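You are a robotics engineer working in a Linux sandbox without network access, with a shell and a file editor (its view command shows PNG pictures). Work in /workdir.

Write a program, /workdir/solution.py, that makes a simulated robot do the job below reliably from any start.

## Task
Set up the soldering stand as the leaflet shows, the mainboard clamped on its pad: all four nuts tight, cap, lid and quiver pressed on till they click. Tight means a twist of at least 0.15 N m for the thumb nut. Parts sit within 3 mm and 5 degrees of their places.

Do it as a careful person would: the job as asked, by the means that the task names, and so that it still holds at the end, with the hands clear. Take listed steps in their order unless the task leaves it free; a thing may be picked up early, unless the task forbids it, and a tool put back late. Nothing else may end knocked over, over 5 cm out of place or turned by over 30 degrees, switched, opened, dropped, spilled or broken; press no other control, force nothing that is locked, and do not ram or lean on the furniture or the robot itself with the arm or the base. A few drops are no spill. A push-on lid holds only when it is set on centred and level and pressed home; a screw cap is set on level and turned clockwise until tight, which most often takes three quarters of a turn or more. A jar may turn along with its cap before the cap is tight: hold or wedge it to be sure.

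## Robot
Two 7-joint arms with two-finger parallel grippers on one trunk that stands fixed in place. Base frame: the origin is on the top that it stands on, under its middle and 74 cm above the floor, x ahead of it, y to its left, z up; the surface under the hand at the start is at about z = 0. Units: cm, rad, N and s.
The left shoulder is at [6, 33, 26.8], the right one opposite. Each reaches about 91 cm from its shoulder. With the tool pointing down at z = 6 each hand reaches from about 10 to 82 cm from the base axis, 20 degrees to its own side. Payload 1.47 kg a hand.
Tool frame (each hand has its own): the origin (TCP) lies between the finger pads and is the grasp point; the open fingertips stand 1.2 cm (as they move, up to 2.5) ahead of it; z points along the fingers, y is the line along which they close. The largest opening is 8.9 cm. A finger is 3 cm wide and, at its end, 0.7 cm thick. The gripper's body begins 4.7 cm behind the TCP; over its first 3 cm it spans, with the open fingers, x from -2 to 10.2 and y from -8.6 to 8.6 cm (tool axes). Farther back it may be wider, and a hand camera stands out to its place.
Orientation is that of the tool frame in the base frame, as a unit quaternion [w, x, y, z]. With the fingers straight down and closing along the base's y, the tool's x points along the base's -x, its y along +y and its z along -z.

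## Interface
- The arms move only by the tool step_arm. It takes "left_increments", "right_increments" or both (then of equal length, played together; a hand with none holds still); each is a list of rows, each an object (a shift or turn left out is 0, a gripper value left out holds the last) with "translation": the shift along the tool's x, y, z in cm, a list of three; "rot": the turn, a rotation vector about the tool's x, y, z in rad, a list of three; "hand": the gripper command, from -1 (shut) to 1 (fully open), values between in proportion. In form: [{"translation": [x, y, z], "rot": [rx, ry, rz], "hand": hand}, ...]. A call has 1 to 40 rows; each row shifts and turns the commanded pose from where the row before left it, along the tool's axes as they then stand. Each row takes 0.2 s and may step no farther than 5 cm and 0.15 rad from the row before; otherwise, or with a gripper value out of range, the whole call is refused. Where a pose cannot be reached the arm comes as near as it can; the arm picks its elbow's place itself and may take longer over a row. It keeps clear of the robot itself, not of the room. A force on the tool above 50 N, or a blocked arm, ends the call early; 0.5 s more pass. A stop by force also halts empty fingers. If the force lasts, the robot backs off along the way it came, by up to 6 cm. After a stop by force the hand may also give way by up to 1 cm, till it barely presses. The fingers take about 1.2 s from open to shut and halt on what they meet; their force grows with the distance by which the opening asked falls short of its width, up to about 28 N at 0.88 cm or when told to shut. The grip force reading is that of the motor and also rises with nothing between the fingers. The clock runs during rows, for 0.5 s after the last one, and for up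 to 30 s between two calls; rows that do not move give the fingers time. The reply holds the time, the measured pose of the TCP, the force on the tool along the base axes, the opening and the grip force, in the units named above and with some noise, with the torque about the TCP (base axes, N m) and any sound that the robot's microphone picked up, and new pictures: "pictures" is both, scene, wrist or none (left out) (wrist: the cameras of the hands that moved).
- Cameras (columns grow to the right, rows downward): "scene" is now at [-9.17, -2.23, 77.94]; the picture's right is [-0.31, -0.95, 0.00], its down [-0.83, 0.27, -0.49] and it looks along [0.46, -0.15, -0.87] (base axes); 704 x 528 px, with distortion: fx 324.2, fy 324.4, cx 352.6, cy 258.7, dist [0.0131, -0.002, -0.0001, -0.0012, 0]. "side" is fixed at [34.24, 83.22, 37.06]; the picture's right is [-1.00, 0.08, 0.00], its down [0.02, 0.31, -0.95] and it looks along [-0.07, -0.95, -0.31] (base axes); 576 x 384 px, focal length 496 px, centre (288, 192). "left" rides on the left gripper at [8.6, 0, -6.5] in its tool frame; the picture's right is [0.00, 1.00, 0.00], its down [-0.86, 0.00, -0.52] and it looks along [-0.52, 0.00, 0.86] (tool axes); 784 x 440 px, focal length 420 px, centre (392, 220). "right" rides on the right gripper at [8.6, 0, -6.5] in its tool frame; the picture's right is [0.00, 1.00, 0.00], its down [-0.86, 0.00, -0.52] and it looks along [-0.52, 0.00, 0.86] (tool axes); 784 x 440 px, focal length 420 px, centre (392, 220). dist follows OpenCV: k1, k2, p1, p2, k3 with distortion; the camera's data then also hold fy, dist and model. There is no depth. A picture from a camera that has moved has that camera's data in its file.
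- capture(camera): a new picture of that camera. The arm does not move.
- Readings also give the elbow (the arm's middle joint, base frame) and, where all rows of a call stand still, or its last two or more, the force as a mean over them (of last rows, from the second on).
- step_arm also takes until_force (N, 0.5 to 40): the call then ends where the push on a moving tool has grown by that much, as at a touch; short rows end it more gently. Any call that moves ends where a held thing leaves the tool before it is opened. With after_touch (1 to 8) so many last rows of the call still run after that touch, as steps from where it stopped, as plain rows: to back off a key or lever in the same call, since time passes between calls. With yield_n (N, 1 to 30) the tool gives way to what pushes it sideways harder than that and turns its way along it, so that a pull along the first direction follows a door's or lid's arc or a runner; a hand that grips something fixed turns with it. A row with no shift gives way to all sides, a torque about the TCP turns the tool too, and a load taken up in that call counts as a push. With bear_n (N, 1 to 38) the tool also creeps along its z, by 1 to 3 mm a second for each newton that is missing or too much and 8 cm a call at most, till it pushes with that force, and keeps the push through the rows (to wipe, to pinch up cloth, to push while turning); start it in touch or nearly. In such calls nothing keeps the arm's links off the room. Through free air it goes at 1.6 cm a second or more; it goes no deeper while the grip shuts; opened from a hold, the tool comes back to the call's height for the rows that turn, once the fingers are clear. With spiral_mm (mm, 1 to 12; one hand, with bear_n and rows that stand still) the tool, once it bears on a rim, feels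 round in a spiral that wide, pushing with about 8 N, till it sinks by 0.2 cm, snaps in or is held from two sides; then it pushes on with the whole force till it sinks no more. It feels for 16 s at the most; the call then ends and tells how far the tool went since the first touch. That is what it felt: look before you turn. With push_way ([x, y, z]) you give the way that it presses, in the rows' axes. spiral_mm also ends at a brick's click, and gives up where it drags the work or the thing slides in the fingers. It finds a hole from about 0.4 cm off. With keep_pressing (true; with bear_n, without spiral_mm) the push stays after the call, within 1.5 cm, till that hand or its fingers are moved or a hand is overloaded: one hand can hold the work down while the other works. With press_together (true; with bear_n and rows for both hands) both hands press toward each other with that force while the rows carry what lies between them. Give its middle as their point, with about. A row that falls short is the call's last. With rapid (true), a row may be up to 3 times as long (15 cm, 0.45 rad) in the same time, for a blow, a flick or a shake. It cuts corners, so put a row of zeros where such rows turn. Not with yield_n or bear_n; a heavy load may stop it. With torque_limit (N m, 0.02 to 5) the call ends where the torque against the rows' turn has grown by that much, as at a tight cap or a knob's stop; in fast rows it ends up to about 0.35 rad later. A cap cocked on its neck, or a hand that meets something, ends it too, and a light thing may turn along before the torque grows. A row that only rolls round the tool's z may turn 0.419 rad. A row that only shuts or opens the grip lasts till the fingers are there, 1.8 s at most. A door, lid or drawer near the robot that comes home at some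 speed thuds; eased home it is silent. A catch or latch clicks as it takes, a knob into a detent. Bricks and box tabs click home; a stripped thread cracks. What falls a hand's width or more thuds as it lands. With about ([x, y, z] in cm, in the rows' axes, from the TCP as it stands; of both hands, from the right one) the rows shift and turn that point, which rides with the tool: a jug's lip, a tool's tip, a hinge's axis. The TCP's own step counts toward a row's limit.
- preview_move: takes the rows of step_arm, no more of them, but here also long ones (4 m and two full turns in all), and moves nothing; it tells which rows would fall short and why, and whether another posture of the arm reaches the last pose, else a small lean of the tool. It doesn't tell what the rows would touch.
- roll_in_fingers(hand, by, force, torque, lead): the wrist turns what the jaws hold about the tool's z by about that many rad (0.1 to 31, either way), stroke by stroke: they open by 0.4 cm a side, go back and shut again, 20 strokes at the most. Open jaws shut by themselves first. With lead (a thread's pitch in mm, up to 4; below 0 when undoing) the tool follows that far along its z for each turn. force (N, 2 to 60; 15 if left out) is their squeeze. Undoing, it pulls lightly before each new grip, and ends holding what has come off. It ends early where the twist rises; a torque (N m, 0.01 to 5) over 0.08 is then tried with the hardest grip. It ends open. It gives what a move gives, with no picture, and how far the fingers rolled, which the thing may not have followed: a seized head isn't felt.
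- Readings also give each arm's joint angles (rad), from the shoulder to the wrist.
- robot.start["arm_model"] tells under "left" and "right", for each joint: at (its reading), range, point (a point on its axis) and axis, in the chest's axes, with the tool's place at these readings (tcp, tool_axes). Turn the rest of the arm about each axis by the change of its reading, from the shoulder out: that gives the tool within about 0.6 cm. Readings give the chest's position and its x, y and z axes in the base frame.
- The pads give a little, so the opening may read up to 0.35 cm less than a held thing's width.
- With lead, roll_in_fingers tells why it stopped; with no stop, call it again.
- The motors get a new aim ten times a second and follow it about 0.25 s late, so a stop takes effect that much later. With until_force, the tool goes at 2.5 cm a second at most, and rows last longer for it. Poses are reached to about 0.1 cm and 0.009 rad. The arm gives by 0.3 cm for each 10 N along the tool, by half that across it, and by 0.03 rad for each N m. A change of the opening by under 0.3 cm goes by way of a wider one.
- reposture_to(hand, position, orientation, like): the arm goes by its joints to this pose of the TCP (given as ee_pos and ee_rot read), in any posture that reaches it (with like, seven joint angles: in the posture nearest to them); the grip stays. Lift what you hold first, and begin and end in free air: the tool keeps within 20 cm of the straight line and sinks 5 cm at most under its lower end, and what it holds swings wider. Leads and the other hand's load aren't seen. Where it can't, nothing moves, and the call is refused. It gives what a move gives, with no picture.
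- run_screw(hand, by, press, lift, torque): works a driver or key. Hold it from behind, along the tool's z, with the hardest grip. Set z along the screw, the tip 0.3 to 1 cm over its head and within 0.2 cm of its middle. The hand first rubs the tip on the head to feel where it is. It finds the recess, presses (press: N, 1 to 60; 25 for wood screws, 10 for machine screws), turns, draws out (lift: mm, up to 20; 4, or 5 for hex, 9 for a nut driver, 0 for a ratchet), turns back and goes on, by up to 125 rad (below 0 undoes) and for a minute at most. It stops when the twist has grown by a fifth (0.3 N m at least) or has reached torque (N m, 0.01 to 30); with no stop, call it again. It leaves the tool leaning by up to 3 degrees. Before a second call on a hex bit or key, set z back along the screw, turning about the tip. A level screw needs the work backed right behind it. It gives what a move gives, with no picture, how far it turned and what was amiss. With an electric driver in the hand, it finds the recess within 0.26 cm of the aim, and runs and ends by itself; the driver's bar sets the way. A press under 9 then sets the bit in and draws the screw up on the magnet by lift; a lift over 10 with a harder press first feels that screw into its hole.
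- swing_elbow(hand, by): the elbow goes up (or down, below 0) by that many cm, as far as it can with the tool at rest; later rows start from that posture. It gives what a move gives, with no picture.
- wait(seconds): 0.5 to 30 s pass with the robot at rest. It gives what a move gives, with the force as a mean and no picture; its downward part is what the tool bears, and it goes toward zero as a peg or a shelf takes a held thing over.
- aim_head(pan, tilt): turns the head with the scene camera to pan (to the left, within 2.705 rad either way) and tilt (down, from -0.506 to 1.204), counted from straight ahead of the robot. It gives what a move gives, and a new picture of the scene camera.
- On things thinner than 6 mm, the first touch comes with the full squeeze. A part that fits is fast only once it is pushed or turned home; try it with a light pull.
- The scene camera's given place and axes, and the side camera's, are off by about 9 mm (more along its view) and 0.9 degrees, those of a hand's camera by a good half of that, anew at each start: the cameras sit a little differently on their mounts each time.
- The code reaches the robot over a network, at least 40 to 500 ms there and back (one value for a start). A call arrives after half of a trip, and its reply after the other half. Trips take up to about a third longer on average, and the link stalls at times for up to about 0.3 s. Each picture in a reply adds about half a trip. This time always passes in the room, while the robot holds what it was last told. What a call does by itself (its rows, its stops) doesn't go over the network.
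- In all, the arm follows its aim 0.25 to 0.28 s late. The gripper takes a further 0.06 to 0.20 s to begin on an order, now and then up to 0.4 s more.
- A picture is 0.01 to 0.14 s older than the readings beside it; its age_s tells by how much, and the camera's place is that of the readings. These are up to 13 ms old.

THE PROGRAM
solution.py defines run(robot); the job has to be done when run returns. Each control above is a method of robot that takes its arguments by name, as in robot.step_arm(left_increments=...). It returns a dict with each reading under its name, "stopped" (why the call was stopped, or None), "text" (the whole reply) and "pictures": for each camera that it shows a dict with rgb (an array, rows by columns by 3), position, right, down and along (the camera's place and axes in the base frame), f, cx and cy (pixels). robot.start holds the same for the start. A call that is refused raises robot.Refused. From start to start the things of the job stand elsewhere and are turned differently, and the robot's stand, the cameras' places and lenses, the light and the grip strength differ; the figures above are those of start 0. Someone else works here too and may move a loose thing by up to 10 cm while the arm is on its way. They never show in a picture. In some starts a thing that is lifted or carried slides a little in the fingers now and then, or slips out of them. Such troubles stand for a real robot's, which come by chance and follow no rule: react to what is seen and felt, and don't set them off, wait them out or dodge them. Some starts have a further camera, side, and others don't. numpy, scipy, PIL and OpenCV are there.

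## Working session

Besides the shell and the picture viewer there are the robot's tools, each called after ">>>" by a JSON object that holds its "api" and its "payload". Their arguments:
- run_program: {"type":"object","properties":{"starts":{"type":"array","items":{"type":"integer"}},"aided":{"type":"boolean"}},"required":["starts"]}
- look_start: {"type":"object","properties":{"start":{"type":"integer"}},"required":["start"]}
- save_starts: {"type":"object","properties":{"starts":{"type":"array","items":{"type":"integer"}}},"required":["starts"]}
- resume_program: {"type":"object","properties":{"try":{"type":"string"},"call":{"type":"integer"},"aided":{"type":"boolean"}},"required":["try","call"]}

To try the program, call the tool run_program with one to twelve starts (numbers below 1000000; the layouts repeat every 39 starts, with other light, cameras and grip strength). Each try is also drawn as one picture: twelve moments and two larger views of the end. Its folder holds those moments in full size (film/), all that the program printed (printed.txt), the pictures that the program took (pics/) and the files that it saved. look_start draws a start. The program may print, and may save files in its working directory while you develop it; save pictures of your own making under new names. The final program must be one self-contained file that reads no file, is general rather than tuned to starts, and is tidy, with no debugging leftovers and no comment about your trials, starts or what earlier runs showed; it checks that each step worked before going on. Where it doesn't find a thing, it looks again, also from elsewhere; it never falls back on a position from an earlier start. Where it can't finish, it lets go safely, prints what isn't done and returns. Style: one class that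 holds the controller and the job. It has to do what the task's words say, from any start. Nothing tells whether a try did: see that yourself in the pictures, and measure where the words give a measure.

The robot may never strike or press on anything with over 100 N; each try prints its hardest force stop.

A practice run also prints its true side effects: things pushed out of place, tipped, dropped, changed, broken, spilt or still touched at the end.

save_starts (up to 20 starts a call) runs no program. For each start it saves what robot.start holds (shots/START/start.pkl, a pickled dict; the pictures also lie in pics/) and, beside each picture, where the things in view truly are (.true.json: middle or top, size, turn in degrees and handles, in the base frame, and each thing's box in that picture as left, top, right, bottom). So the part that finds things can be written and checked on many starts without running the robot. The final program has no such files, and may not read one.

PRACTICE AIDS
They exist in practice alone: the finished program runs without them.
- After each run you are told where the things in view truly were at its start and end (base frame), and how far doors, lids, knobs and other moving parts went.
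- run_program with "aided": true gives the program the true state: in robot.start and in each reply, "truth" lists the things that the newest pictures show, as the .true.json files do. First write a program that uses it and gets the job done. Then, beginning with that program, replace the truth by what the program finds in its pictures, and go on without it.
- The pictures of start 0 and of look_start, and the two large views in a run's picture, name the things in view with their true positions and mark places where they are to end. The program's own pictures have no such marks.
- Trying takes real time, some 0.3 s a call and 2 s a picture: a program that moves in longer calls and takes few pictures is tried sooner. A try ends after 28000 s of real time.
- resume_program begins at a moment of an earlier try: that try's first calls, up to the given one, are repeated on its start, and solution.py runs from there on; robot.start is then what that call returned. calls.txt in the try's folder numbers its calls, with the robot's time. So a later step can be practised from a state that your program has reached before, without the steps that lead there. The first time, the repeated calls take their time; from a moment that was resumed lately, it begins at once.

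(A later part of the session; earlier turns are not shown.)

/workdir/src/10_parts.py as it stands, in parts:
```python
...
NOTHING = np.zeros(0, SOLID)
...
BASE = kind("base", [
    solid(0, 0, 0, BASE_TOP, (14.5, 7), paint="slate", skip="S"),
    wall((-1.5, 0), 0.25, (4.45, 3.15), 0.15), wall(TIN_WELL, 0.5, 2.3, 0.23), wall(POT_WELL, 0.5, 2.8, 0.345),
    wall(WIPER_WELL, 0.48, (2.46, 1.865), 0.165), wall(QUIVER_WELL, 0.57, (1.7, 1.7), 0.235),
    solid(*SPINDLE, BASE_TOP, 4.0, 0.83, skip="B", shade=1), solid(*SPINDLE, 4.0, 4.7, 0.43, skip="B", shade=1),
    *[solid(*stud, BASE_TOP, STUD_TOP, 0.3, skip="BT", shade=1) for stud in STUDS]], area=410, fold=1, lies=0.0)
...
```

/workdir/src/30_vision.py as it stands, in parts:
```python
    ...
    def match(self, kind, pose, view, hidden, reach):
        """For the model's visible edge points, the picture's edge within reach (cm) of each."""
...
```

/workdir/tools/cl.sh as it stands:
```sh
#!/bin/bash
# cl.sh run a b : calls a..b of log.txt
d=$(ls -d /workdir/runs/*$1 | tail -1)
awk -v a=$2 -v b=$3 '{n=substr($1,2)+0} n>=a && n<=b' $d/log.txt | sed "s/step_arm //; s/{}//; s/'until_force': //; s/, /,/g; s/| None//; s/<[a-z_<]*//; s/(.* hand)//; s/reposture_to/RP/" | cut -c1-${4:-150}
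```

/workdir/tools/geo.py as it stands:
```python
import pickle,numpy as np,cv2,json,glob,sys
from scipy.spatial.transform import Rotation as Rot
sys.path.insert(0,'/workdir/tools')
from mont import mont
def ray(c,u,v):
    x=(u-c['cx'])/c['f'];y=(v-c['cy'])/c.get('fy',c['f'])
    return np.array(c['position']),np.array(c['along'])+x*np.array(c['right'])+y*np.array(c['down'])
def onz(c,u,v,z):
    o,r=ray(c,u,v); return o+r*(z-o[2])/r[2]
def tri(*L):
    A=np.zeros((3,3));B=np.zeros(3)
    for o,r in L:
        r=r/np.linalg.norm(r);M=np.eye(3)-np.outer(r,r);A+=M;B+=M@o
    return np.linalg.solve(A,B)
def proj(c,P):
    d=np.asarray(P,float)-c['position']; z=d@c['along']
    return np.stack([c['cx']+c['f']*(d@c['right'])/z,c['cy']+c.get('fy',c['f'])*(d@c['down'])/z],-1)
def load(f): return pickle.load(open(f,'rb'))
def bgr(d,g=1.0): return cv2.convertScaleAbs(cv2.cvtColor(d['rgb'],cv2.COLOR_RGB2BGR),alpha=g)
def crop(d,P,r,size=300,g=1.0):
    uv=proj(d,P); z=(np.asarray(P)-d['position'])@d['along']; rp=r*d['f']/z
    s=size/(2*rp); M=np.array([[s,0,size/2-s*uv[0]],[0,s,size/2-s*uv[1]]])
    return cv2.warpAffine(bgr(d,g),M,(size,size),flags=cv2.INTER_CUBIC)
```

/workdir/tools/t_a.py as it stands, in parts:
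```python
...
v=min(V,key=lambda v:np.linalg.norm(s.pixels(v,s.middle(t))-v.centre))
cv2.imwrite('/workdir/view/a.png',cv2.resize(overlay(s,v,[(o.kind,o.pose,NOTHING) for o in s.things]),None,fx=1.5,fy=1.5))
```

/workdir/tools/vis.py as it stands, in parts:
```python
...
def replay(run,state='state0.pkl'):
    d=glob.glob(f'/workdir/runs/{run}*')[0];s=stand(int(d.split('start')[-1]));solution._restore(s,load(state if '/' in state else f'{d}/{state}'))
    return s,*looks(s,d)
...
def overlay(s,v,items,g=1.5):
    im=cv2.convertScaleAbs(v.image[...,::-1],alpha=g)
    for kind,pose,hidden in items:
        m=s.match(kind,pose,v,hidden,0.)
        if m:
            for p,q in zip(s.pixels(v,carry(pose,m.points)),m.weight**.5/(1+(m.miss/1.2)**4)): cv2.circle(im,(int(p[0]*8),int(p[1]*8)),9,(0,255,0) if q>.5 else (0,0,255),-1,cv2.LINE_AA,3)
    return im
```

```bash
cd /workdir && ls runs/013_start67 | head -30; ls runs/013_start67/film | head -20; tools/cl.sh 013_start67 60 72 200;  tools/cl.sh 013_start67 136 150 220
```

```text
calls.txt
film
film.png
log.txt
looks.json
pics
printed.txt
solution.py
state0.pkl
state1.pkl
state2.pkl
state3.pkl
state4.pkl
state5.pkl
state6.pkl
state7.pkl
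state8.pkl
00_0s.png
01_45s.png
02_82s.png
03_176s.png
04_243s.png
05_377s.png
06_522s.png
07_760s.png
08_891s.png
09_1099s.png
10_1286s.png
11_1508s.png
#60 t150.5 l n1 grip  -> [37.2,19.4,7.27] F[-0.1,-0.2,0.5] w7.22 g0.0  | 
#61 t152.8 l n7 lower {4.0} -> [37.4,19.17,4.1] F[0.0,0.3,-0.2] w7.22 g0.1  | 
#62 t155.9 l n12 lower {3.0} -> [37.4,19.07,2.77] F[-0.1,-0.6,-0.2] w7.22 g0.0  | 
#63 t158.1 l n1 grip  -> [37.4,19.08,2.81] F[-0.1,0.4,0.6] w5.79 g27.1  | 
#64 t161.2 l n11 lower {9.0} -> [37.14,19.28,7.25] F[-0.2,0.4,-1.5] w5.79 g27.0  | 
#65 t162.5 l n3 rise  -> [36.98,19.27,13.96] F[0.8,0.2,-0.4] w5.79 g26.9  | 
#66 t165.0 RP l n0 swing  -> [23.23,-20.35,13.99] F[-0.2,-1.1,-0.6] w5.79 g27.3  | q[1.28,0.39,-0.03,1.8,0.01,0.95,-0.31]
#67 t166.5 l n3 travel  -> [23.42,-20.35,5.18] F[0.0,0.5,-0.1] w5.79 g27.0  | 
#68 t168.4 l n3 rise  -> [23.43,-20.35,14.04] F[-0.3,-0.1,0.0] w5.79 g27.0  | 
#69 t171.7 RP l n0 swing  -> [29.58,-17.22,25.49] F[0.8,0.1,-0.9] w5.79 g27.5  | q[1.15,0.28,-0.02,1.61,0.0,1.25,1.76]
#70 t172.7 l n1 look  -> [29.6,-17.22,25.48] F[-0.2,0.1,-0.1] w5.79 g27.4  | 
#71 t175.1 RP l n0 swing  -> [19.15,-8.7,22.76] F[0.8,0.5,-0.2] w5.79 g26.7  | q[0.73,-0.31,0.51,2.4,0.22,0.78,2.97]
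#72 t176.0 l n1 look  -> [19.18,-8.73,22.73] F[0.2,1.1,-0.9] w5.79 g27.4  | 
#136 t312.2 RP l n0 swing  -> [29.56,-17.45,25.47] F[0.2,0.4,0.0] w0.01 g18.7  | q[1.07,0.28,0.07,1.6,-0.02,1.26,1.78]
#137 t313.1 l n1 look  -> [29.59,-17.41,25.51] F[0.4,0.6,-0.5] w0.01 g19.2  | 
#138 t315.6 RP l n0 swing  -> [19.15,-8.83,22.74] F[-0.1,0.4,0.1] w0.01 g18.7  | q[0.73,-0.31,0.51,2.4,0.22,0.77,2.98]
#139 t316.5 l n1 look  -> [19.16,-8.87,22.77] F[-0.3,-0.1,0.1] w0.01 g18.4  | 
#140 t320.1 l n1 grip  -> [19.18,-8.85,22.8] F[0.1,-0.7,0.2] w8.88 g0.1  | 
#141 t322.3 RP l n0 swing  -> [20.25,-8.44,13.98] F[-0.1,0.3,0.7] w8.88 g0.0  | q[1.1,0.02,0.13,2.29,0.0,0.83,1.87] / LIKE[1.24,0.02,0.0,2.29,0.0,0.83,1.88] pos[20.2,-8.6,14.0] other[-0.01,-0.5,0.0,1.65,0.0,2.0,2.57]
#142 t323.2 l n1 travel  -> [20.21,-8.58,13.55] F[0.0,0.0,-0.1] w8.88 g0.0  | 
#143 t328.5 RP l n0 swing  -> [18.5,-9.3,13.96] F[0.2,0.0,0.3] w8.88 g0.1  | q[1.0,0.03,0.29,2.28,-0.01,0.83,-1.85] / LIKE[1.28,0.03,0.0,2.28,0.0,0.83,-1.87] pos[18.5,-9.4,14.0] other[-0.01,-0.5,0.0,1.65,0.0,2.0,2.57]
#144 t329.4 l n1 travel  -> [18.18,-9.28,13.54] F[-0.2,1.4,-0.4] w8.88 g0.1  | 
#145 t331.4 RP l n0 swing  -> [38.66,8.57,33.79] F[0.0,0.0,0.2] w8.88 g0.0  | q[0.51,-0.24,0.13,1.97,-0.0,1.41,-1.86]
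#146 t333.8 RP l n0 swing  -> [32.07,32.97,51.32] F[-0.4,1.2,-0.3] w8.88 g0.1  | q[0.03,-0.5,-0.01,1.65,-0.01,2.0,-1.84]
#147 t336.5 RP r n0 swing  -> [25.0,-59.74,35.9] F[-0.1,0.1,-0.2] w8.88 g0.0  | q[-0.7,-0.85,0.0,2.51,-0.45,1.15,1.0]
#148 t337.5 r n1 look  -> [25.03,-59.77,35.95] F[-0.6,-0.3,0.4] w8.88 g0.1  | 
#149 t339.4 RP r n0 swing  -> [24.95,-44.05,35.93] F[-1.0,0.1,-0.7] w8.88 g0.0  | q[0.12,-1.01,-0.0,2.5,-0.55,1.7,1.63]
#150 t340.4 r n1 look  -> [24.96,-44.07,35.93] F[0.4,-0.3,-0.5] w8.88 g0.0  | 
```

View /workdir/start0/pics/000_scene.png

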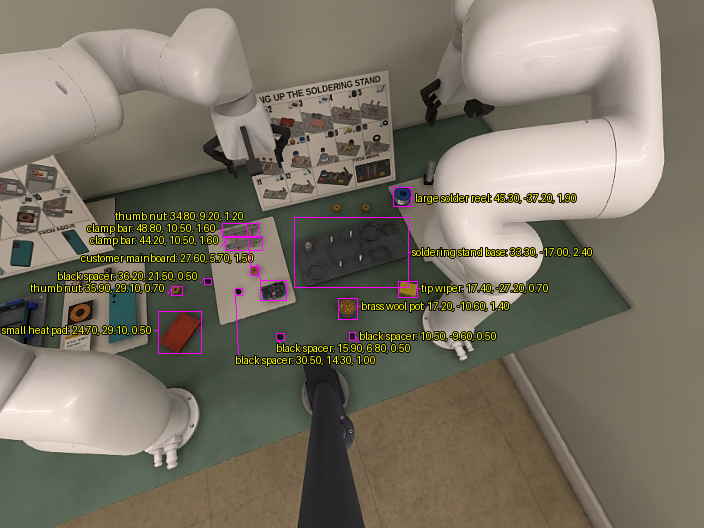

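```bash
cd /workdir/tools && cat > t_b.py <<'E'
from vis import *
s,L,view=replay('013_start67','state0.pkl')
ims=[]
for i,l in enumerate(L):
    if l['call'] in (67,70,72,139):
        v=view(i);ims.append(cv2.resize(overlay(s,v,[(BASE,s.base.pose,NOTHING)],1.2),None,fx=.7,fy=.7,interpolation=cv2.INTER_AREA))
cv2.imwrite('/workdir/view/a.png',np.vstack([np.hstack(ims[:2]),np.hstack(ims[2:4])]))
E
python3 t_b.py
```

```text
(no output)
```

View /workdir/view/a.png

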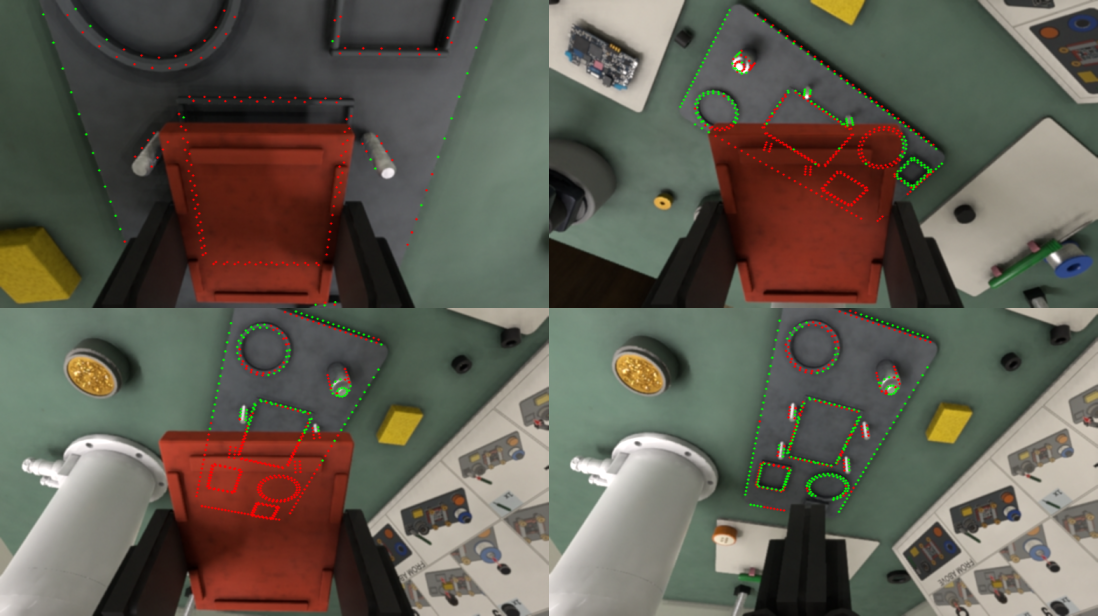

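```bash
cd /workdir && echo 60; python3 tools/lg.py 013_start60 93 520 "" 24;  echo 52; python3 tools/lg.py 013_start52 105 600 "" 30; echo 71; python3 tools/lg.py 013_start71 90 700 "" 26; echo 46; python3 tools/lg.py 013_start46 95 600 "" 22
```

```text
60
94#53 calibration [np.float64(.79),np.float64(.8),np.float64(.77),np.float64(.83),np.float64(.84),np.float64(.81)]
94#53 right mount [-.07 .48 -.36] [.0077 -.0013 .0023] base [31.926 8.059 .022] [-.0012 .0006 1.593] .79
94#53 ===== 0 pad
136#59 locate pad [21.58 45.07 .44] 5 .9
136#59 plan pad left direct .21 [. . 2.4] lean 0 slants [5,0] to [32. 6.6 1.] 0 
147#64 follow pad [.03 .06 -.] -.001 .84
154#67 hold pad [-.02 -. 2.08] change [-.04 -. .] [-. .003 .] .75
162#71 POSTURE stopped (left hand): the held thing left the tool
176#77 locate pad [4.88 49.16 .12] 4 .09
255#125 FAILED 0 pad
255#125 ===== 1 mainboard
268#129 locate mainboard [27.66 3.6 1.52] 0 .76
268#129 plan mainboard left direct .54 [-. . 1.7] lean 0 slants [0,0] to [32. 6.6 2.] 0 
274#132 follow mainboard [-. -.02 .] .001 .78
281#135 hold mainboard [-.01 -.11 1.88] change [-.01 -.11 -.] [-. -.008 -.007] .71
291#139 hold mainboard [-.01 -.13 1.89] change [.01 -.01 .01] [-.001 -.002 -.002] .68
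291#139 follow base [.11 -.02 .04] .003 .74
296#141  short [.03 -. -.3] [-2.9,.4,1.0] T
299#143 follow mainboard [.01 .35 -.] .003 .39
299#143 follow base [-.04 -. -.02] -.001 .84
299#143 follow mainboard [.05 .34 -.] .007 .4
299#143 follow base [. -. -.] -.0 .84
311#149 examine mainboard [.12 .03 -.2] 2.6 .36
323#153 locate mainboard [3.97 7.83 1.5] 3 .69
... 55
52
108#55 calibration [np.float64(.72),np.float64(.73),np.float64(.83),np.float64(.79),np.float64(.79),np.float64(.82)]
108#55 right mount [.62 -.04 .4] [. .0038 -.0056] base [33.241 -1.973 .011] [.0022 . -1.5724] .8
108#55 ===== 0 pad
151#61 locate pad [29.81 39.61 .3] 3 .92
151#61 plan pad left direct .19 [. . 2.4] lean 0 slants [3,0] to [33.2 -.5 1.] 0 
158#64 follow pad [.02 -.02 .] -.001 .83
165#67 hold pad [.06 .02 2.] change [-.02 .02 -.] [-. -.005 .001] .8
174#71 hold pad [.05 .03 1.99] change [-.01 .01 -.01] [-. -.003 -.] .85
174#71 follow base [-.07 -.01 .04] .001 .48
179#73 POSTURE stopped (left hand): the held thing left the tool
195#78 locate base [33.22 -1.98 -.01] 0 .8
214#85 locate pad [29.41 32.1 .04] 4 .12
299#134 FAILED 0 pad
299#134 ===== 1 mainboard
312#138 locate mainboard [27.47 2.72 1.56] 1 .76
312#138 plan mainboard right direct .38 [-. . 1.7] lean 0 slants [0,0] to [33.2 -.5 2.] 0 
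323#143 follow mainboard [.09 .01 .] -.001 .71
331#146 hold mainboard [-.02 .11 1.91] change [.01 .11 -.] [-. -.009 -.01] .67
339#150 hold mainboard [-.02 .1 1.91] change [. -.01 -.] [.001 .003 .014] .48
339#150 follow base [.03 -.01 .] .001 .41
350#155 locate base [33.25 -1.99 -.01] 0 .7
356#157 hold mainboard [-.01 .09 1.91] change [. -. .] [.001 .005 .026] .49
356#157 follow base [-.02 -.02 .] .002 .41
357#158  short [.02 -.1 2.21] [.2,-.7,.0] T
362#162 hold mainboard [-.01 .09 1.92] change [. . .] [-. .001 .019] .46
362#162 follow base [.01 -.02 .] -.0 .4
373#167 locate base [33.26 -1.96 -.01] 1 .7
379#169 hold mainboard [-.01 .08 1.92] change [. -.01 .01] [. .006 -.011] .45
379#169 follow base [-.02 -.04 .01] .0 .43
381#170  short [-.18 .04 2.12] [-.4,-.8,1.9] T
... 70
71
92#52 calibration [np.float64(.82),np.float64(.82),np.float64(.82),np.float64(.84),np.float64(.77),np.float64(.77)]
92#52 right mount [.86 .23 1.2] [.0083 -.0067 -.0036] base [33.339 -32.047 .059] [-.0027 -.0036 -1.569] .8
92#52 ===== 0 pad
133#57 locate pad [21.05 4.27 .41] 5 .93
133#57 plan pad right direct .38 [. . 2.4] lean 0 slants [5,0] to [33.3 -3.5 1.1] 0 
138#61 follow pad [-.02 .01 -.] .002 .85
145#64 hold pad [.01 -. 2.06] change [.01 -. .] [. -.001 -.001] .74
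154#68 hold pad [.02 -.01 2.07] change [.01 -. .] [.001 -.005 -.] .83
154#68 follow base [-.01 .05 .03] .0 .34
163#73 locate base [33.35 -32.06 .04] 0 .48
175#77 locate base [33.34 -32.06 .07] 0 .48
210#97 locate base [33.35 -32.05 .06] 0 .5
221#101 locate base [33.34 -32.04 .09] 0 .49
256#121 locate base [33.34 -32.06 .04] 0 .48
268#125 locate base [33.35 -32.05 .07] 0 .49
304#145 locate base [33.37 -32.07 .08] 0 .49
316#149 locate base [33.34 -32.06 .08] 0 .5
323#151 hold pad [-.02 -.01 2.06] change [-.04 . -.01] [.001 .002 -.] .81
323#151 follow base [-.05 .15 -.02] .008 .37
332#156 locate base [33.35 -32.06 .1] 0 .49
343#160 locate base [33.37 -32.07 .06] 0 .5
378#180 locate base [33.37 -32.04 .07] 0 .5
389#184 locate base [33.35 -32.07 .05] 0 .5
426#204 locate base [33.35 -32.06 .07] 0 .5
437#208 locate base [33.36 -32.06 .09] 0 .5
473#228 locate base [33.37 -32.05 .04] 0 .5
... 41
46
97#49 calibration [np.float64(.8),np.float64(.72),np.float64(.75),np.float64(.73),np.float64(.72),np.float64(.77)]
97#49 right mount [.5 -.26 -.47] [-.0024 -.0012 -.0026] base [29.527 -22.307 .076] [.0008 -.0012 .0021] .74
97#49 ===== 0 pad
139#55 locate pad [43.85 17.99 .13] 1 .92
139#55 plan pad left direct .45 [. . 2.4] lean 0 slants [0,0] to [28. -22.3 1.1] 0 
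145#59 follow pad [.03 .02 .] .001 .88
153#62 hold pad [-.05 -.03 2.09] change [-.05 -.03 -.] [. -.005 -.003] .87
162#66 hold pad [-.06 -.04 2.08] change [-. -.01 -.] [. .001 -.] .78
162#66 follow base [-.04 -.05 -.01] .008 .49
174#71 locate base [29.59 -22.41 .02] 0 .5
190#75 locate base [29.58 -22.41 .03] 0 .5
231#96 locate base [29.58 -22.42 .04] 0 .5
247#100 locate base [29.59 -22.42 .02] 0 .5
293#122 locate base [29.59 -22.4 .03] 0 .5
309#126 locate base [29.59 -22.42 .04] 0 .52
353#147 locate base [29.58 -22.42 .03] 0 .53
369#151 locate base [29.57 -22.42 .02] 0 .52
377#153 hold pad [-.13 -.04 2.06] change [-.07 . -.02] [-. -.001 -.003] .77
377#153 follow base [-.09 -.01 -.03] .005 .47
389#158 locate base [29.59 -22.42 -.01] 0 .51
405#162 locate base [29.6 -22.39 .05] 0 .53
450#183 locate base [29.59 -22.39 .02] 0 .53
... 29
```

```bash
cd /workdir && tools/cl.sh 013_start60 66 78 220; python3 tools/lg.py 013_start60 160 260 "FIND|pad" 30; tools/cl.sh 013_start52 70 76 220;  python3 tools/lg.py 013_start52 180 300 "FIND|pad" 30
```

```text
#66 t152.2 l n12 lower {3.0} -> [21.43,45.23,2.85] F[0.4,0.1,1.0] w7.2 g0.0  | 
#67 t154.2 l n1 grip  -> [21.42,45.24,2.87] F[-0.3,-0.7,1.4] w5.83 g27.4  | 
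#68 t157.3 l n11 lower {9.0} -> [21.47,45.3,7.36] F[0.5,0.1,-0.3] w5.83 g27.6  | 
#69 t158.6 l n3 rise  -> [22.43,46.02,14.09] F[-0.6,-0.1,-0.7] w5.83 g27.4  | 
#70 t160.7 RP l n0 swing  -> [40.97,50.67,19.35] F[-0.2,0.3,-1.3] w5.59 g22.1  | q[0.44,-0.42,-0.6,2.59,2.08,-0.43,1.9]
#71 t161.6 RP l n0 swing  -> [41.02,50.64,19.4] F[0.1,0.9,0.5] w0.88 g1.6 | stopped : the held thing left the tool; the commanded pose is now the measured one / q[0.45,-0.42,-0.61,2.58,2.09,-0.43,1.88] / LIKE[0.58,-0.36,
#72 t164.4 l n1 grip  -> [41.02,50.65,19.38] F[-0.1,-0.3,-0.1] w8.91 g0.1  | 
#73 t166.5 RP l n0 swing  -> [53.41,50.07,26.45] F[0.4,-0.3,0.1] w8.91 g0.1  | q[-0.04,-0.27,-0.29,2.49,1.05,0.22,1.87]
#74 t168.6 RP l n0 swing  -> [41.44,51.91,15.47] F[0.0,1.1,-0.3] w8.91 g0.1  | q[-0.45,-0.13,-0.04,2.41,-0.01,0.86,1.88]
#75 t169.5 l n1 look  -> [41.51,51.87,15.49] F[-0.3,0.6,0.3] w8.91 g0.1  | 
#76 t174.7 RP l n0 swing  -> [42.51,49.99,15.52] F[0.0,-0.4,-0.1] w8.91 g0.0  | q[-0.38,-0.13,-0.06,2.41,-0.01,0.86,-1.85]
#77 t175.6 l n1 look  -> [42.49,49.99,15.5] F[-0.4,-0.8,0.3] w8.91 g0.0  | 
#78 t178.1 RP l n0 swing  -> [32.15,32.85,51.31] F[-0.4,-0.4,-0.2] w8.91 g0.0  | q[0.01,-0.5,-0.0,1.65,-0.01,2.0,-1.83]
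176#77 locate pad [4.88 49.16 .12] 4 .09
255#125 FAILED 0 pad
#70 t172.3 RP l n0 swing  -> [33.15,-0.41,14.02] F[0.3,-0.3,0.4] w5.82 g26.8  | q[0.79,-0.01,0.1,2.32,0.0,0.83,-0.69]
#71 t173.7 l n3 travel  -> [33.44,-0.35,5.28] F[-0.1,0.3,-1.1] w5.82 g27.3  | 
#72 t175.6 l n3 rise  -> [33.45,-0.44,13.97] F[0.8,-0.2,0.0] w5.82 g26.9  | 
#73 t179.1 RP l n0 swing  -> [37.37,4.29,24.77] F[1.0,-0.4,0.3] w0.0 g14.3 | stopped : the held thing left the tool; the commanded pose is now the measured one / q[0.66,-0.16,0.08,2.16,0.02,1.14,1.58] / LIKE[0.73,-0.17,0
#74 t183.8 RP l n0 swing  -> [25.76,-4.64,25.43] F[0.3,-0.7,0.0] w0.0 g22.7  | q[1.0,-0.16,0.09,2.14,0.01,1.16,-1.71]
#75 t184.8 l n1 look  -> [25.77,-4.63,25.43] F[0.0,-0.8,0.7] w0.0 g22.7  | 
#76 t187.3 RP l n0 swing  -> [31.97,33.04,51.41] F[-0.4,0.7,0.2] w0.0 g23.1  | q[0.01,-0.5,-0.0,1.64,-0.0,2.0,-1.71]
214#85 locate pad [29.41 32.1 .04] 4 .12
299#134 FAILED 0 pad
```

```bash
cd /workdir/tools && cat > t_b.py <<'E'
from vis import *
rows=[]
for run,a,b in (('013_start60',78,100),('013_start52',86,105)):
    s,L,view=replay(run,'state0.pkl')
    ims=[]
    for i,l in enumerate(L):
        if a<=l['call']<=b and l['caller']!='x':
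            v=view(i);im=cv2.resize(cv2.convertScaleAbs(v.image[...,::-1],alpha=1.2),None,fx=.4,fy=.4,interpolation=cv2.INTER_AREA);cv2.putText(im,f"{l['call']} {np.round(l['position'])}",(2,12),0,.4,(0,255,255),1);ims.append(im)
    ims=(ims+[ims[0]*0]*8)[:8]
    rows+=[np.hstack(ims[:4]),np.hstack(ims[4:])]
cv2.imwrite('/workdir/view/a.png',np.vstack(rows))
E
python3 t_b.py
```

```text
(no output)
```

View /workdir/view/a.png

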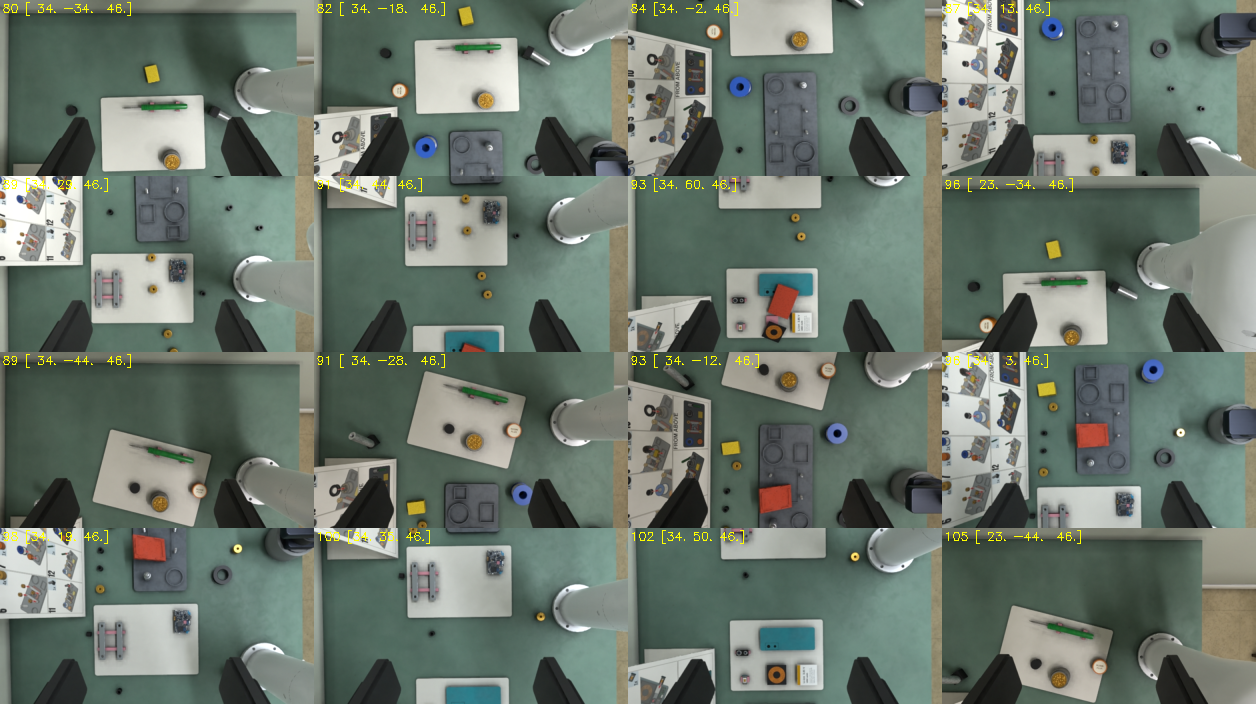

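```bash
cd /workdir && cat > tools/drops.py <<'E'
import re,sys,glob
for d in sorted(glob.glob(f'/workdir/runs/{sys.argv[1]}_start*')):
    seats=[(float(m[1]),m[2]) for m in re.finditer(r'([\d.]+) #\d+ ===== (.*)',open(d+'/printed.txt').read())]
    t0=None;tot=0;out=[];n=0
    for l in open(d+'/log.txt'):
        m=re.match(r'#(\d+) t([\d.]+) (\w+) (\w) n\d+ (\S+) .*-> (\[.*?\]) F.* w([\d.]+) g([\d.]+)',l);t=float(m[2]);w=float(m[7]);g=float(m[8])
        if t0 is None and 'lower<lift' in m[5]: t0=t;w0=w;n+=1;arm=m[4]
        elif t0 is not None and m[4]==arm:
            if 'left the tool' in l or w<w0-.6:
                out.append(f"{[s for a,s in seats if a<=t][-1]} #{m[1]} +{t-t0:.0f}s {m[5][:14]} {m[6]}");tot+=t-t0;t0=None
            elif 'let_go' in m[5] or 'roll' in m[3]: tot+=t-t0;t0=None
    print(d[-7:],'lifts',n,'carry s',round(tot),'drops',len(out));print(*['    '+o for o in out[:12]],sep='\n')
E
python3 tools/drops.py 013
```

```text
start40 lifts 43 carry s 3412 drops 2
    0 pad #69 +2s rise<views_fro [27.54, 42.87, 14.1]
    16 pot #759 +3s swing<swing<as [23.82, -21.85, 14.66]
start46 lifts 46 carry s 7637 drops 0

start52 lifts 17 carry s 706 drops 3
    0 pad #73 +11s swing<assume<t [37.37, 4.29, 24.77]
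    1 mainboard #474 +62s swing<assume<t [37.23, -8.68, 25.32]
    3 spacer #794 +2s rise<views_fro [49.25, 1.36, 7.48]
start59 lifts 33 carry s 1420 drops 0

start60 lifts 9 carry s 104 drops 1
    0 pad #71 +4s swing<swing<sw [41.02, 50.64, 19.4]
start64 lifts 47 carry s 817 drops 0

start67 lifts 19 carry s 403 drops 1
    0 pad #118 +114s swing<assume<p [32.6, 32.38, 51.05]
start71 lifts 27 carry s 5824 drops 0
```

```bash
cd /workdir && cat > tools/slides.py <<'E'
import re,sys,glob,numpy as np
for d in sorted(glob.glob(f'/workdir/runs/{sys.argv[1]}_start*')):
    print(d[-7:]);prev=''
    for l in open(d+'/printed.txt'):
        m=re.match(r'([\d.]+) #(\d+) hold (\w+) \[(.*?)\] change \[(.*?)\] \[(.*?)\] ([\d.]+)',l)
        if m:
            c=np.array(m[5].split(),float);r=np.array(m[6].split(),float)
            if ('hold' in prev or 'base' in prev or 'short' in prev) and (np.abs(c).max()>.13 or np.abs(r).max()>.05 or float(m[7])<.36): print('  ',m[1],m[2],m[3],c,r,m[7])
        if not l.split(' ',2)[-1].startswith(('POST','ODD','   ')): prev=l
E
python3 tools/slides.py 013 | cut -c1-90 | awk '/^start/{n=0} n++<14'; tools/cl.sh 013_start40 64 70 200; tools/cl.sh 013_start40 754 760 200
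```

```text
start40
   3244.4 1015 quiver [-0.01  0.   -0.  ] [ 0.     0.001 -0.001] 0.27
   3643.7 1189 quiver [-0.01 -0.   -0.01] [ 0.     0.001 -0.007] 0.31
   4050.5 1363 quiver [-0.01 -0.   -0.  ] [ 0.     0.001 -0.013] 0.25
   4456.0 1537 quiver [-0.  0. -0.] [ 0.    -0.     0.003] 0.28
   4676.7 1635 quiver [ 0.   -0.01  0.  ] [ 0.    -0.001 -0.027] 0.26
   5076.5 1809 quiver [-0.  0. -0.] [ 0.     0.    -0.005] 0.28
   5303.3 1907 quiver [-0.   -0.01 -0.  ] [-0.    0.   -0.02] 0.29
   5706.9 2081 quiver [-0.01  0.   -0.  ] [-0.     0.001 -0.001] 0.26
start46
   5452.3 2001 quiver [-0. -0. -0.] [-0.     0.    -0.001] 0.22
   5891.6 2189 quiver [-0. -0. -0.] [-0.     0.    -0.014] 0.23
   6329.3 2377 quiver [-0.   -0.01 -0.  ] [-0.     0.    -0.017] 0.25
   6770.5 2565 quiver [-0.  0. -0.] [ 0.     0.    -0.004] 0.27
   7215.3 2753 quiver [-0.  0. -0.] [ 0.     0.    -0.001] 0.28
   7659.5 2941 quiver [-0.  0. -0.] [-0.     0.    -0.001] 0.27
   8105.0 3129 quiver [-0. -0. -0.] [ 0.     0.    -0.007] 0.27
   8354.1 3234 quiver [-0.01 -0.   -0.  ] [-0.     0.001 -0.006] 0.32
start52
   587.9 267 mainboard [-0.07 -0.02 -0.07] [-0.    -0.003  0.028] 0.35
   727.8 334 mainboard [-0.   -0.01 -0.  ] [ 0.    -0.007 -0.045] 0.33
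   801.3 369 mainboard [-0.01  0.01 -0.01] [-0.    -0.002  0.003] 0.28
start59
   1699.1 724 quiver [ 0. -0.  0.] [ 0.     0.    -0.007] 0.2
   1938.4 831 quiver [-0. -0. -0.] [ 0.     0.    -0.012] 0.29
   2182.7 938 quiver [ 0.   -0.02  0.  ] [-0.    -0.    -0.038] 0.32
   2426.8 1045 quiver [ 0.   -0.01  0.  ] [ 0.    -0.001 -0.018] 0.32
start60
start64
start67
start71
#64 t159.3 l n1 grip  -> [27.67,42.95,7.04] F[0.2,-1.2,-0.5] w7.21 g0.0  | 
#65 t161.8 l n7 lower {4.0} -> [27.65,42.97,3.99] F[-0.4,-0.5,-0.4] w7.21 g0.0  | 
#66 t165.1 l n12 lower {3.0} -> [27.66,42.94,2.48] F[-0.3,0.5,-0.4] w7.21 g0.0  | 
#67 t167.3 l n1 grip  -> [27.66,42.94,2.5] F[0.3,-0.4,0.1] w5.79 g22.9  | 
#68 t169.5 l n11 lower {9.0} -> [27.62,42.95,4.33] F[0.3,-0.4,0.8] w1.84 g1.5 | row 6 : the held thing left the tool | 
#69 t172.0 l n4 rise  -> [27.54,42.87,14.1] F[-0.3,0.2,0.0] w0.02 g19.1  | 
#70 t174.4 l n1 grip  -> [27.58,42.95,14.11] F[-0.7,0.8,-0.7] w8.89 g0.2  | 
#754 t2625.0 r n7 lower {4.0} -> [22.7,-22.56,5.07] F[-0.3,0.1,0.0] w6.19 g0.0  | 
#755 t2628.3 r n12 lower {3.0} -> [22.69,-22.53,3.7] F[-0.4,-0.7,0.3] w6.19 g0.0  | 
#756 t2630.3 r n1 grip  -> [22.68,-22.53,3.72] F[-0.3,-0.8,0.1] w4.75 g22.2  | 
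#757 t2633.6 r n11 lower {9.0} -> [22.66,-22.55,8.28] F[-0.2,-0.3,-0.6] w4.75 g22.1  | 
#758 t2635.1 r n3 rise  -> [23.81,-21.86,14.67] F[-0.3,0.9,-0.7] w4.36 g1.4  | 
#759 t2636.2 RP r n0 swing  -> [23.82,-21.85,14.66] F[-0.2,0.3,-0.7] w0.02 g17.9 | stopped : the held thing left the tool; the commanded pose is now the measured one / q[1.48,-0.49,-0.49,2.71,2.6,-0.8
#760 t2639.3 r n1 grip  -> [23.83,-21.84,14.65] F[-0.6,0.2,-0.3] w8.81 g0.2  | 
```

```bash
cd /workdir && echo 59; python3 tools/lg.py 013_start59 419 640 "" 45;  echo 60; python3 tools/lg.py 013_start60 1080 1400 "" 30
```

```text
59
420#178 follow spacer [-.05 -.04 .] .0 .78
420#178 ===== 4 spacer
436#185 locate spacer [44.21 -39.2 .11] 1 .79
436#185 plan spacer right direct .22 [. . 2.77] lean 0 slants [0,0] to [24.4 -38.3 1.1] 0 
443#189 follow spacer [-.06 .03 .] .0 .83
450#192 hold spacer [-.03 . 2.19] change [-.06 . -.] [. -.005 .] .57
458#195 POSTURE refused: it found no way there; nothing moved q[.44,-.35,-.5,2.55,1.28,-.07,-.5] LIKE[.98,-.53,-.95,2.61,2.6,-.94,-1.91] pos[26.2,-38.9,14.0]
495#209 locate spacer [15.44 -33.22 .06] 0 .83
495#209 plan spacer right direct 5.68 [1.11 . 2.93] lean 20 slants [20,20] to [24.4 -38.3 1.1] 0 
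512#216 follow spacer [-.03 -.02 .] -.0 .84
538#228 locate spacer [15.45 -33.22 .09] 0 .8
538#228 plan spacer right direct 8.68 [1.11 . 2.93] lean 20 slants [20,20] to [24.4 -38.3 1.1] 0 
554#234 follow spacer [-.04 -.03 .] -.0 .84
575#245 locate spacer [44.14 -39.19 .11] 1 .8
575#245 plan spacer right direct .34 [. . 2.77] lean 0 slants [0,0] to [24.4 -38.3 1.1] 0 
582#249 follow spacer [-.03 .02 .] -.0 .84
590#252 hold spacer [-.03 .01 2.27] change [-.06 .01 -.] [. -.005 .] .58
597#255 POSTURE refused: it found no way there; nothing moved q[.43,-.34,-.49,2.54,1.33,-.06,1.56] LIKE[.99,-.54,-.96,2.61,2.6,-.94,2.27] pos[26.2,-38.8,14.0]
635#269 locate spacer [15.46 -33.24 .06] 0 .79
635#269 plan spacer right direct 11.67 [1.11 . 2.93] lean 20 slants [20,20] to [24.4 -38.3 1.1] 0 
60
1082#507 follow spacer [-.05 .03 .] -.0 .71
1082#507 ===== 5 spacer
1093#512 ODD travel<views_from<views_on<l None right hand out of reach,approached as far as the arm can: row 2 (row 2: the arm would meet the other arm; short by 1.5 cm and .0 rad)
1114#522 locate spacer [5.16 19.08 .] 1 .79
1114#522 plan spacer right direct 1.52 [.1 . 2.96] lean 10 slants [10,10] to [28. 9.2 1.] 0 
1131#529 ODD travel<seize<attempt<fill<ru None right hand out of reach,approached as far as the arm can: row 4 (row 4: the arm would meet the other arm; short by 1.9 cm and .0 rad)
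1140#533 ODD travel<views_from<views_on<l None right hand out of reach,approached as far as the arm can: row 2 (row 2: the arm would meet the other arm; short by 1.6 cm and .0 rad)
1142#534 ODD rise<travel<views_from<views None right hand out of reach,approached as far as the arm can: row 1 (row 1: the arm would meet the other arm; short by 1.5 cm and .0 rad)
1158#543 locate spacer [5.16 19.06 .02] 1 .8
1158#543 plan spacer right direct 1.51 [.1 . 2.96] lean 10 slants [10,10] to [28. 9.2 1.] 0 
1175#550 ODD travel<seize<attempt<fill<ru None right hand out of reach,approached as far as the arm can: row 4 (row 4: the arm would meet the other arm; short by 1.5 cm and .0 rad)
1184#554 ODD travel<views_from<views_on<l None right hand out of reach,approached as far as the arm can: row 2 (row 2: the arm would meet the other arm; short by 1.7 cm and .0 rad)
1185#555 ODD rise<travel<views_from<views None right hand out of reach,approached as far as the arm can: row 1 (row 1: the arm would meet the other arm; short by 1.7 cm and .0 rad)
1202#564 locate spacer [5.18 19.03 .06] 1 .78
1202#564 plan spacer right direct 1.5 [.1 . 2.96] lean 10 slants [10,10] to [28. 9.2 1.] 0 
1219#571 ODD travel<seize<attempt<fill<ru None right hand out of reach,approached as far as the arm can: row 4 (row 4: the arm would meet the other arm; short by 1.4 cm and .0 rad)
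1228#575 ODD travel<views_from<views_on<l None right hand out of reach,approached as far as the arm can: row 2 (row 2: the arm would meet the other arm; short by 1.6 cm and .0 rad)
1229#576 ODD rise<travel<views_from<views None right hand out of reach,approached as far as the arm can: row 1 (row 1: the arm would meet the other arm; short by 1.7 cm and .0 rad)
1246#585 locate spacer [5.18 19.05 .03] 1 .77
1246#585 plan spacer right direct 1.5 [.1 . 2.96] lean 10 slants [10,10] to [28. 9.2 1.] 0 
1264#592 ODD travel<seize<attempt<fill<ru None right hand out of reach,approached as far as the arm can: row 4 (row 4: the arm would meet the other arm; short by 1.9 cm and .0 rad)
1273#596 ODD travel<views_from<views_on<l None right hand out of reach,approached as far as the arm can: row 2 (row 2: the arm would meet the other arm; short by 1.6 cm and .0 rad)
1273#596 POSTURE refused: it found no way there; nothing moved q[1.17,.08,.21,2.34,.78,.64,-1.72] LIKE[1.75,-.22,-.44,2.06,.08,.44,-2.43] pos[22.0,22.6,43.3]
1296#607 locate spacer [5.21 19.04 .04] 1 .81
1296#607 plan spacer right direct 1.49 [.1 . 2.96] lean 10 slants [10,10] to [28. 9.2 1.] 0 
1315#615 ODD travel<seize<attempt<fill<ru None right hand out of reach,approached as far as the arm can: row 4 (row 4: the arm would meet the other arm; short by 1.9 cm and .0 rad)
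1324#619 ODD travel<views_from<views_on<l None right hand out of reach,approached as far as the arm can: row 2 (row 2: the arm would meet the other arm; short by 1.7 cm and .0 rad)
1325#620 ODD rise<travel<views_from<views None right hand out of reach,approached as far as the arm can: row 1 (row 1: the arm would meet the other arm; short by 1.8 cm and .0 rad)
1325#620 POSTURE refused: it found no way there; nothing moved q[1.18,.08,.19,2.34,.77,.64,-1.72] LIKE[1.29,-.28,-.22,2.44,.51,.66,1.5] pos[23.5,9.1,23.6]
1326#621 ODD rise<park<travel<views_from< None right hand out of reach,approached as far as the arm can: row 1 (row 1: the arm would meet the other arm; short by 1.6 cm and .0 rad)
... 36
```

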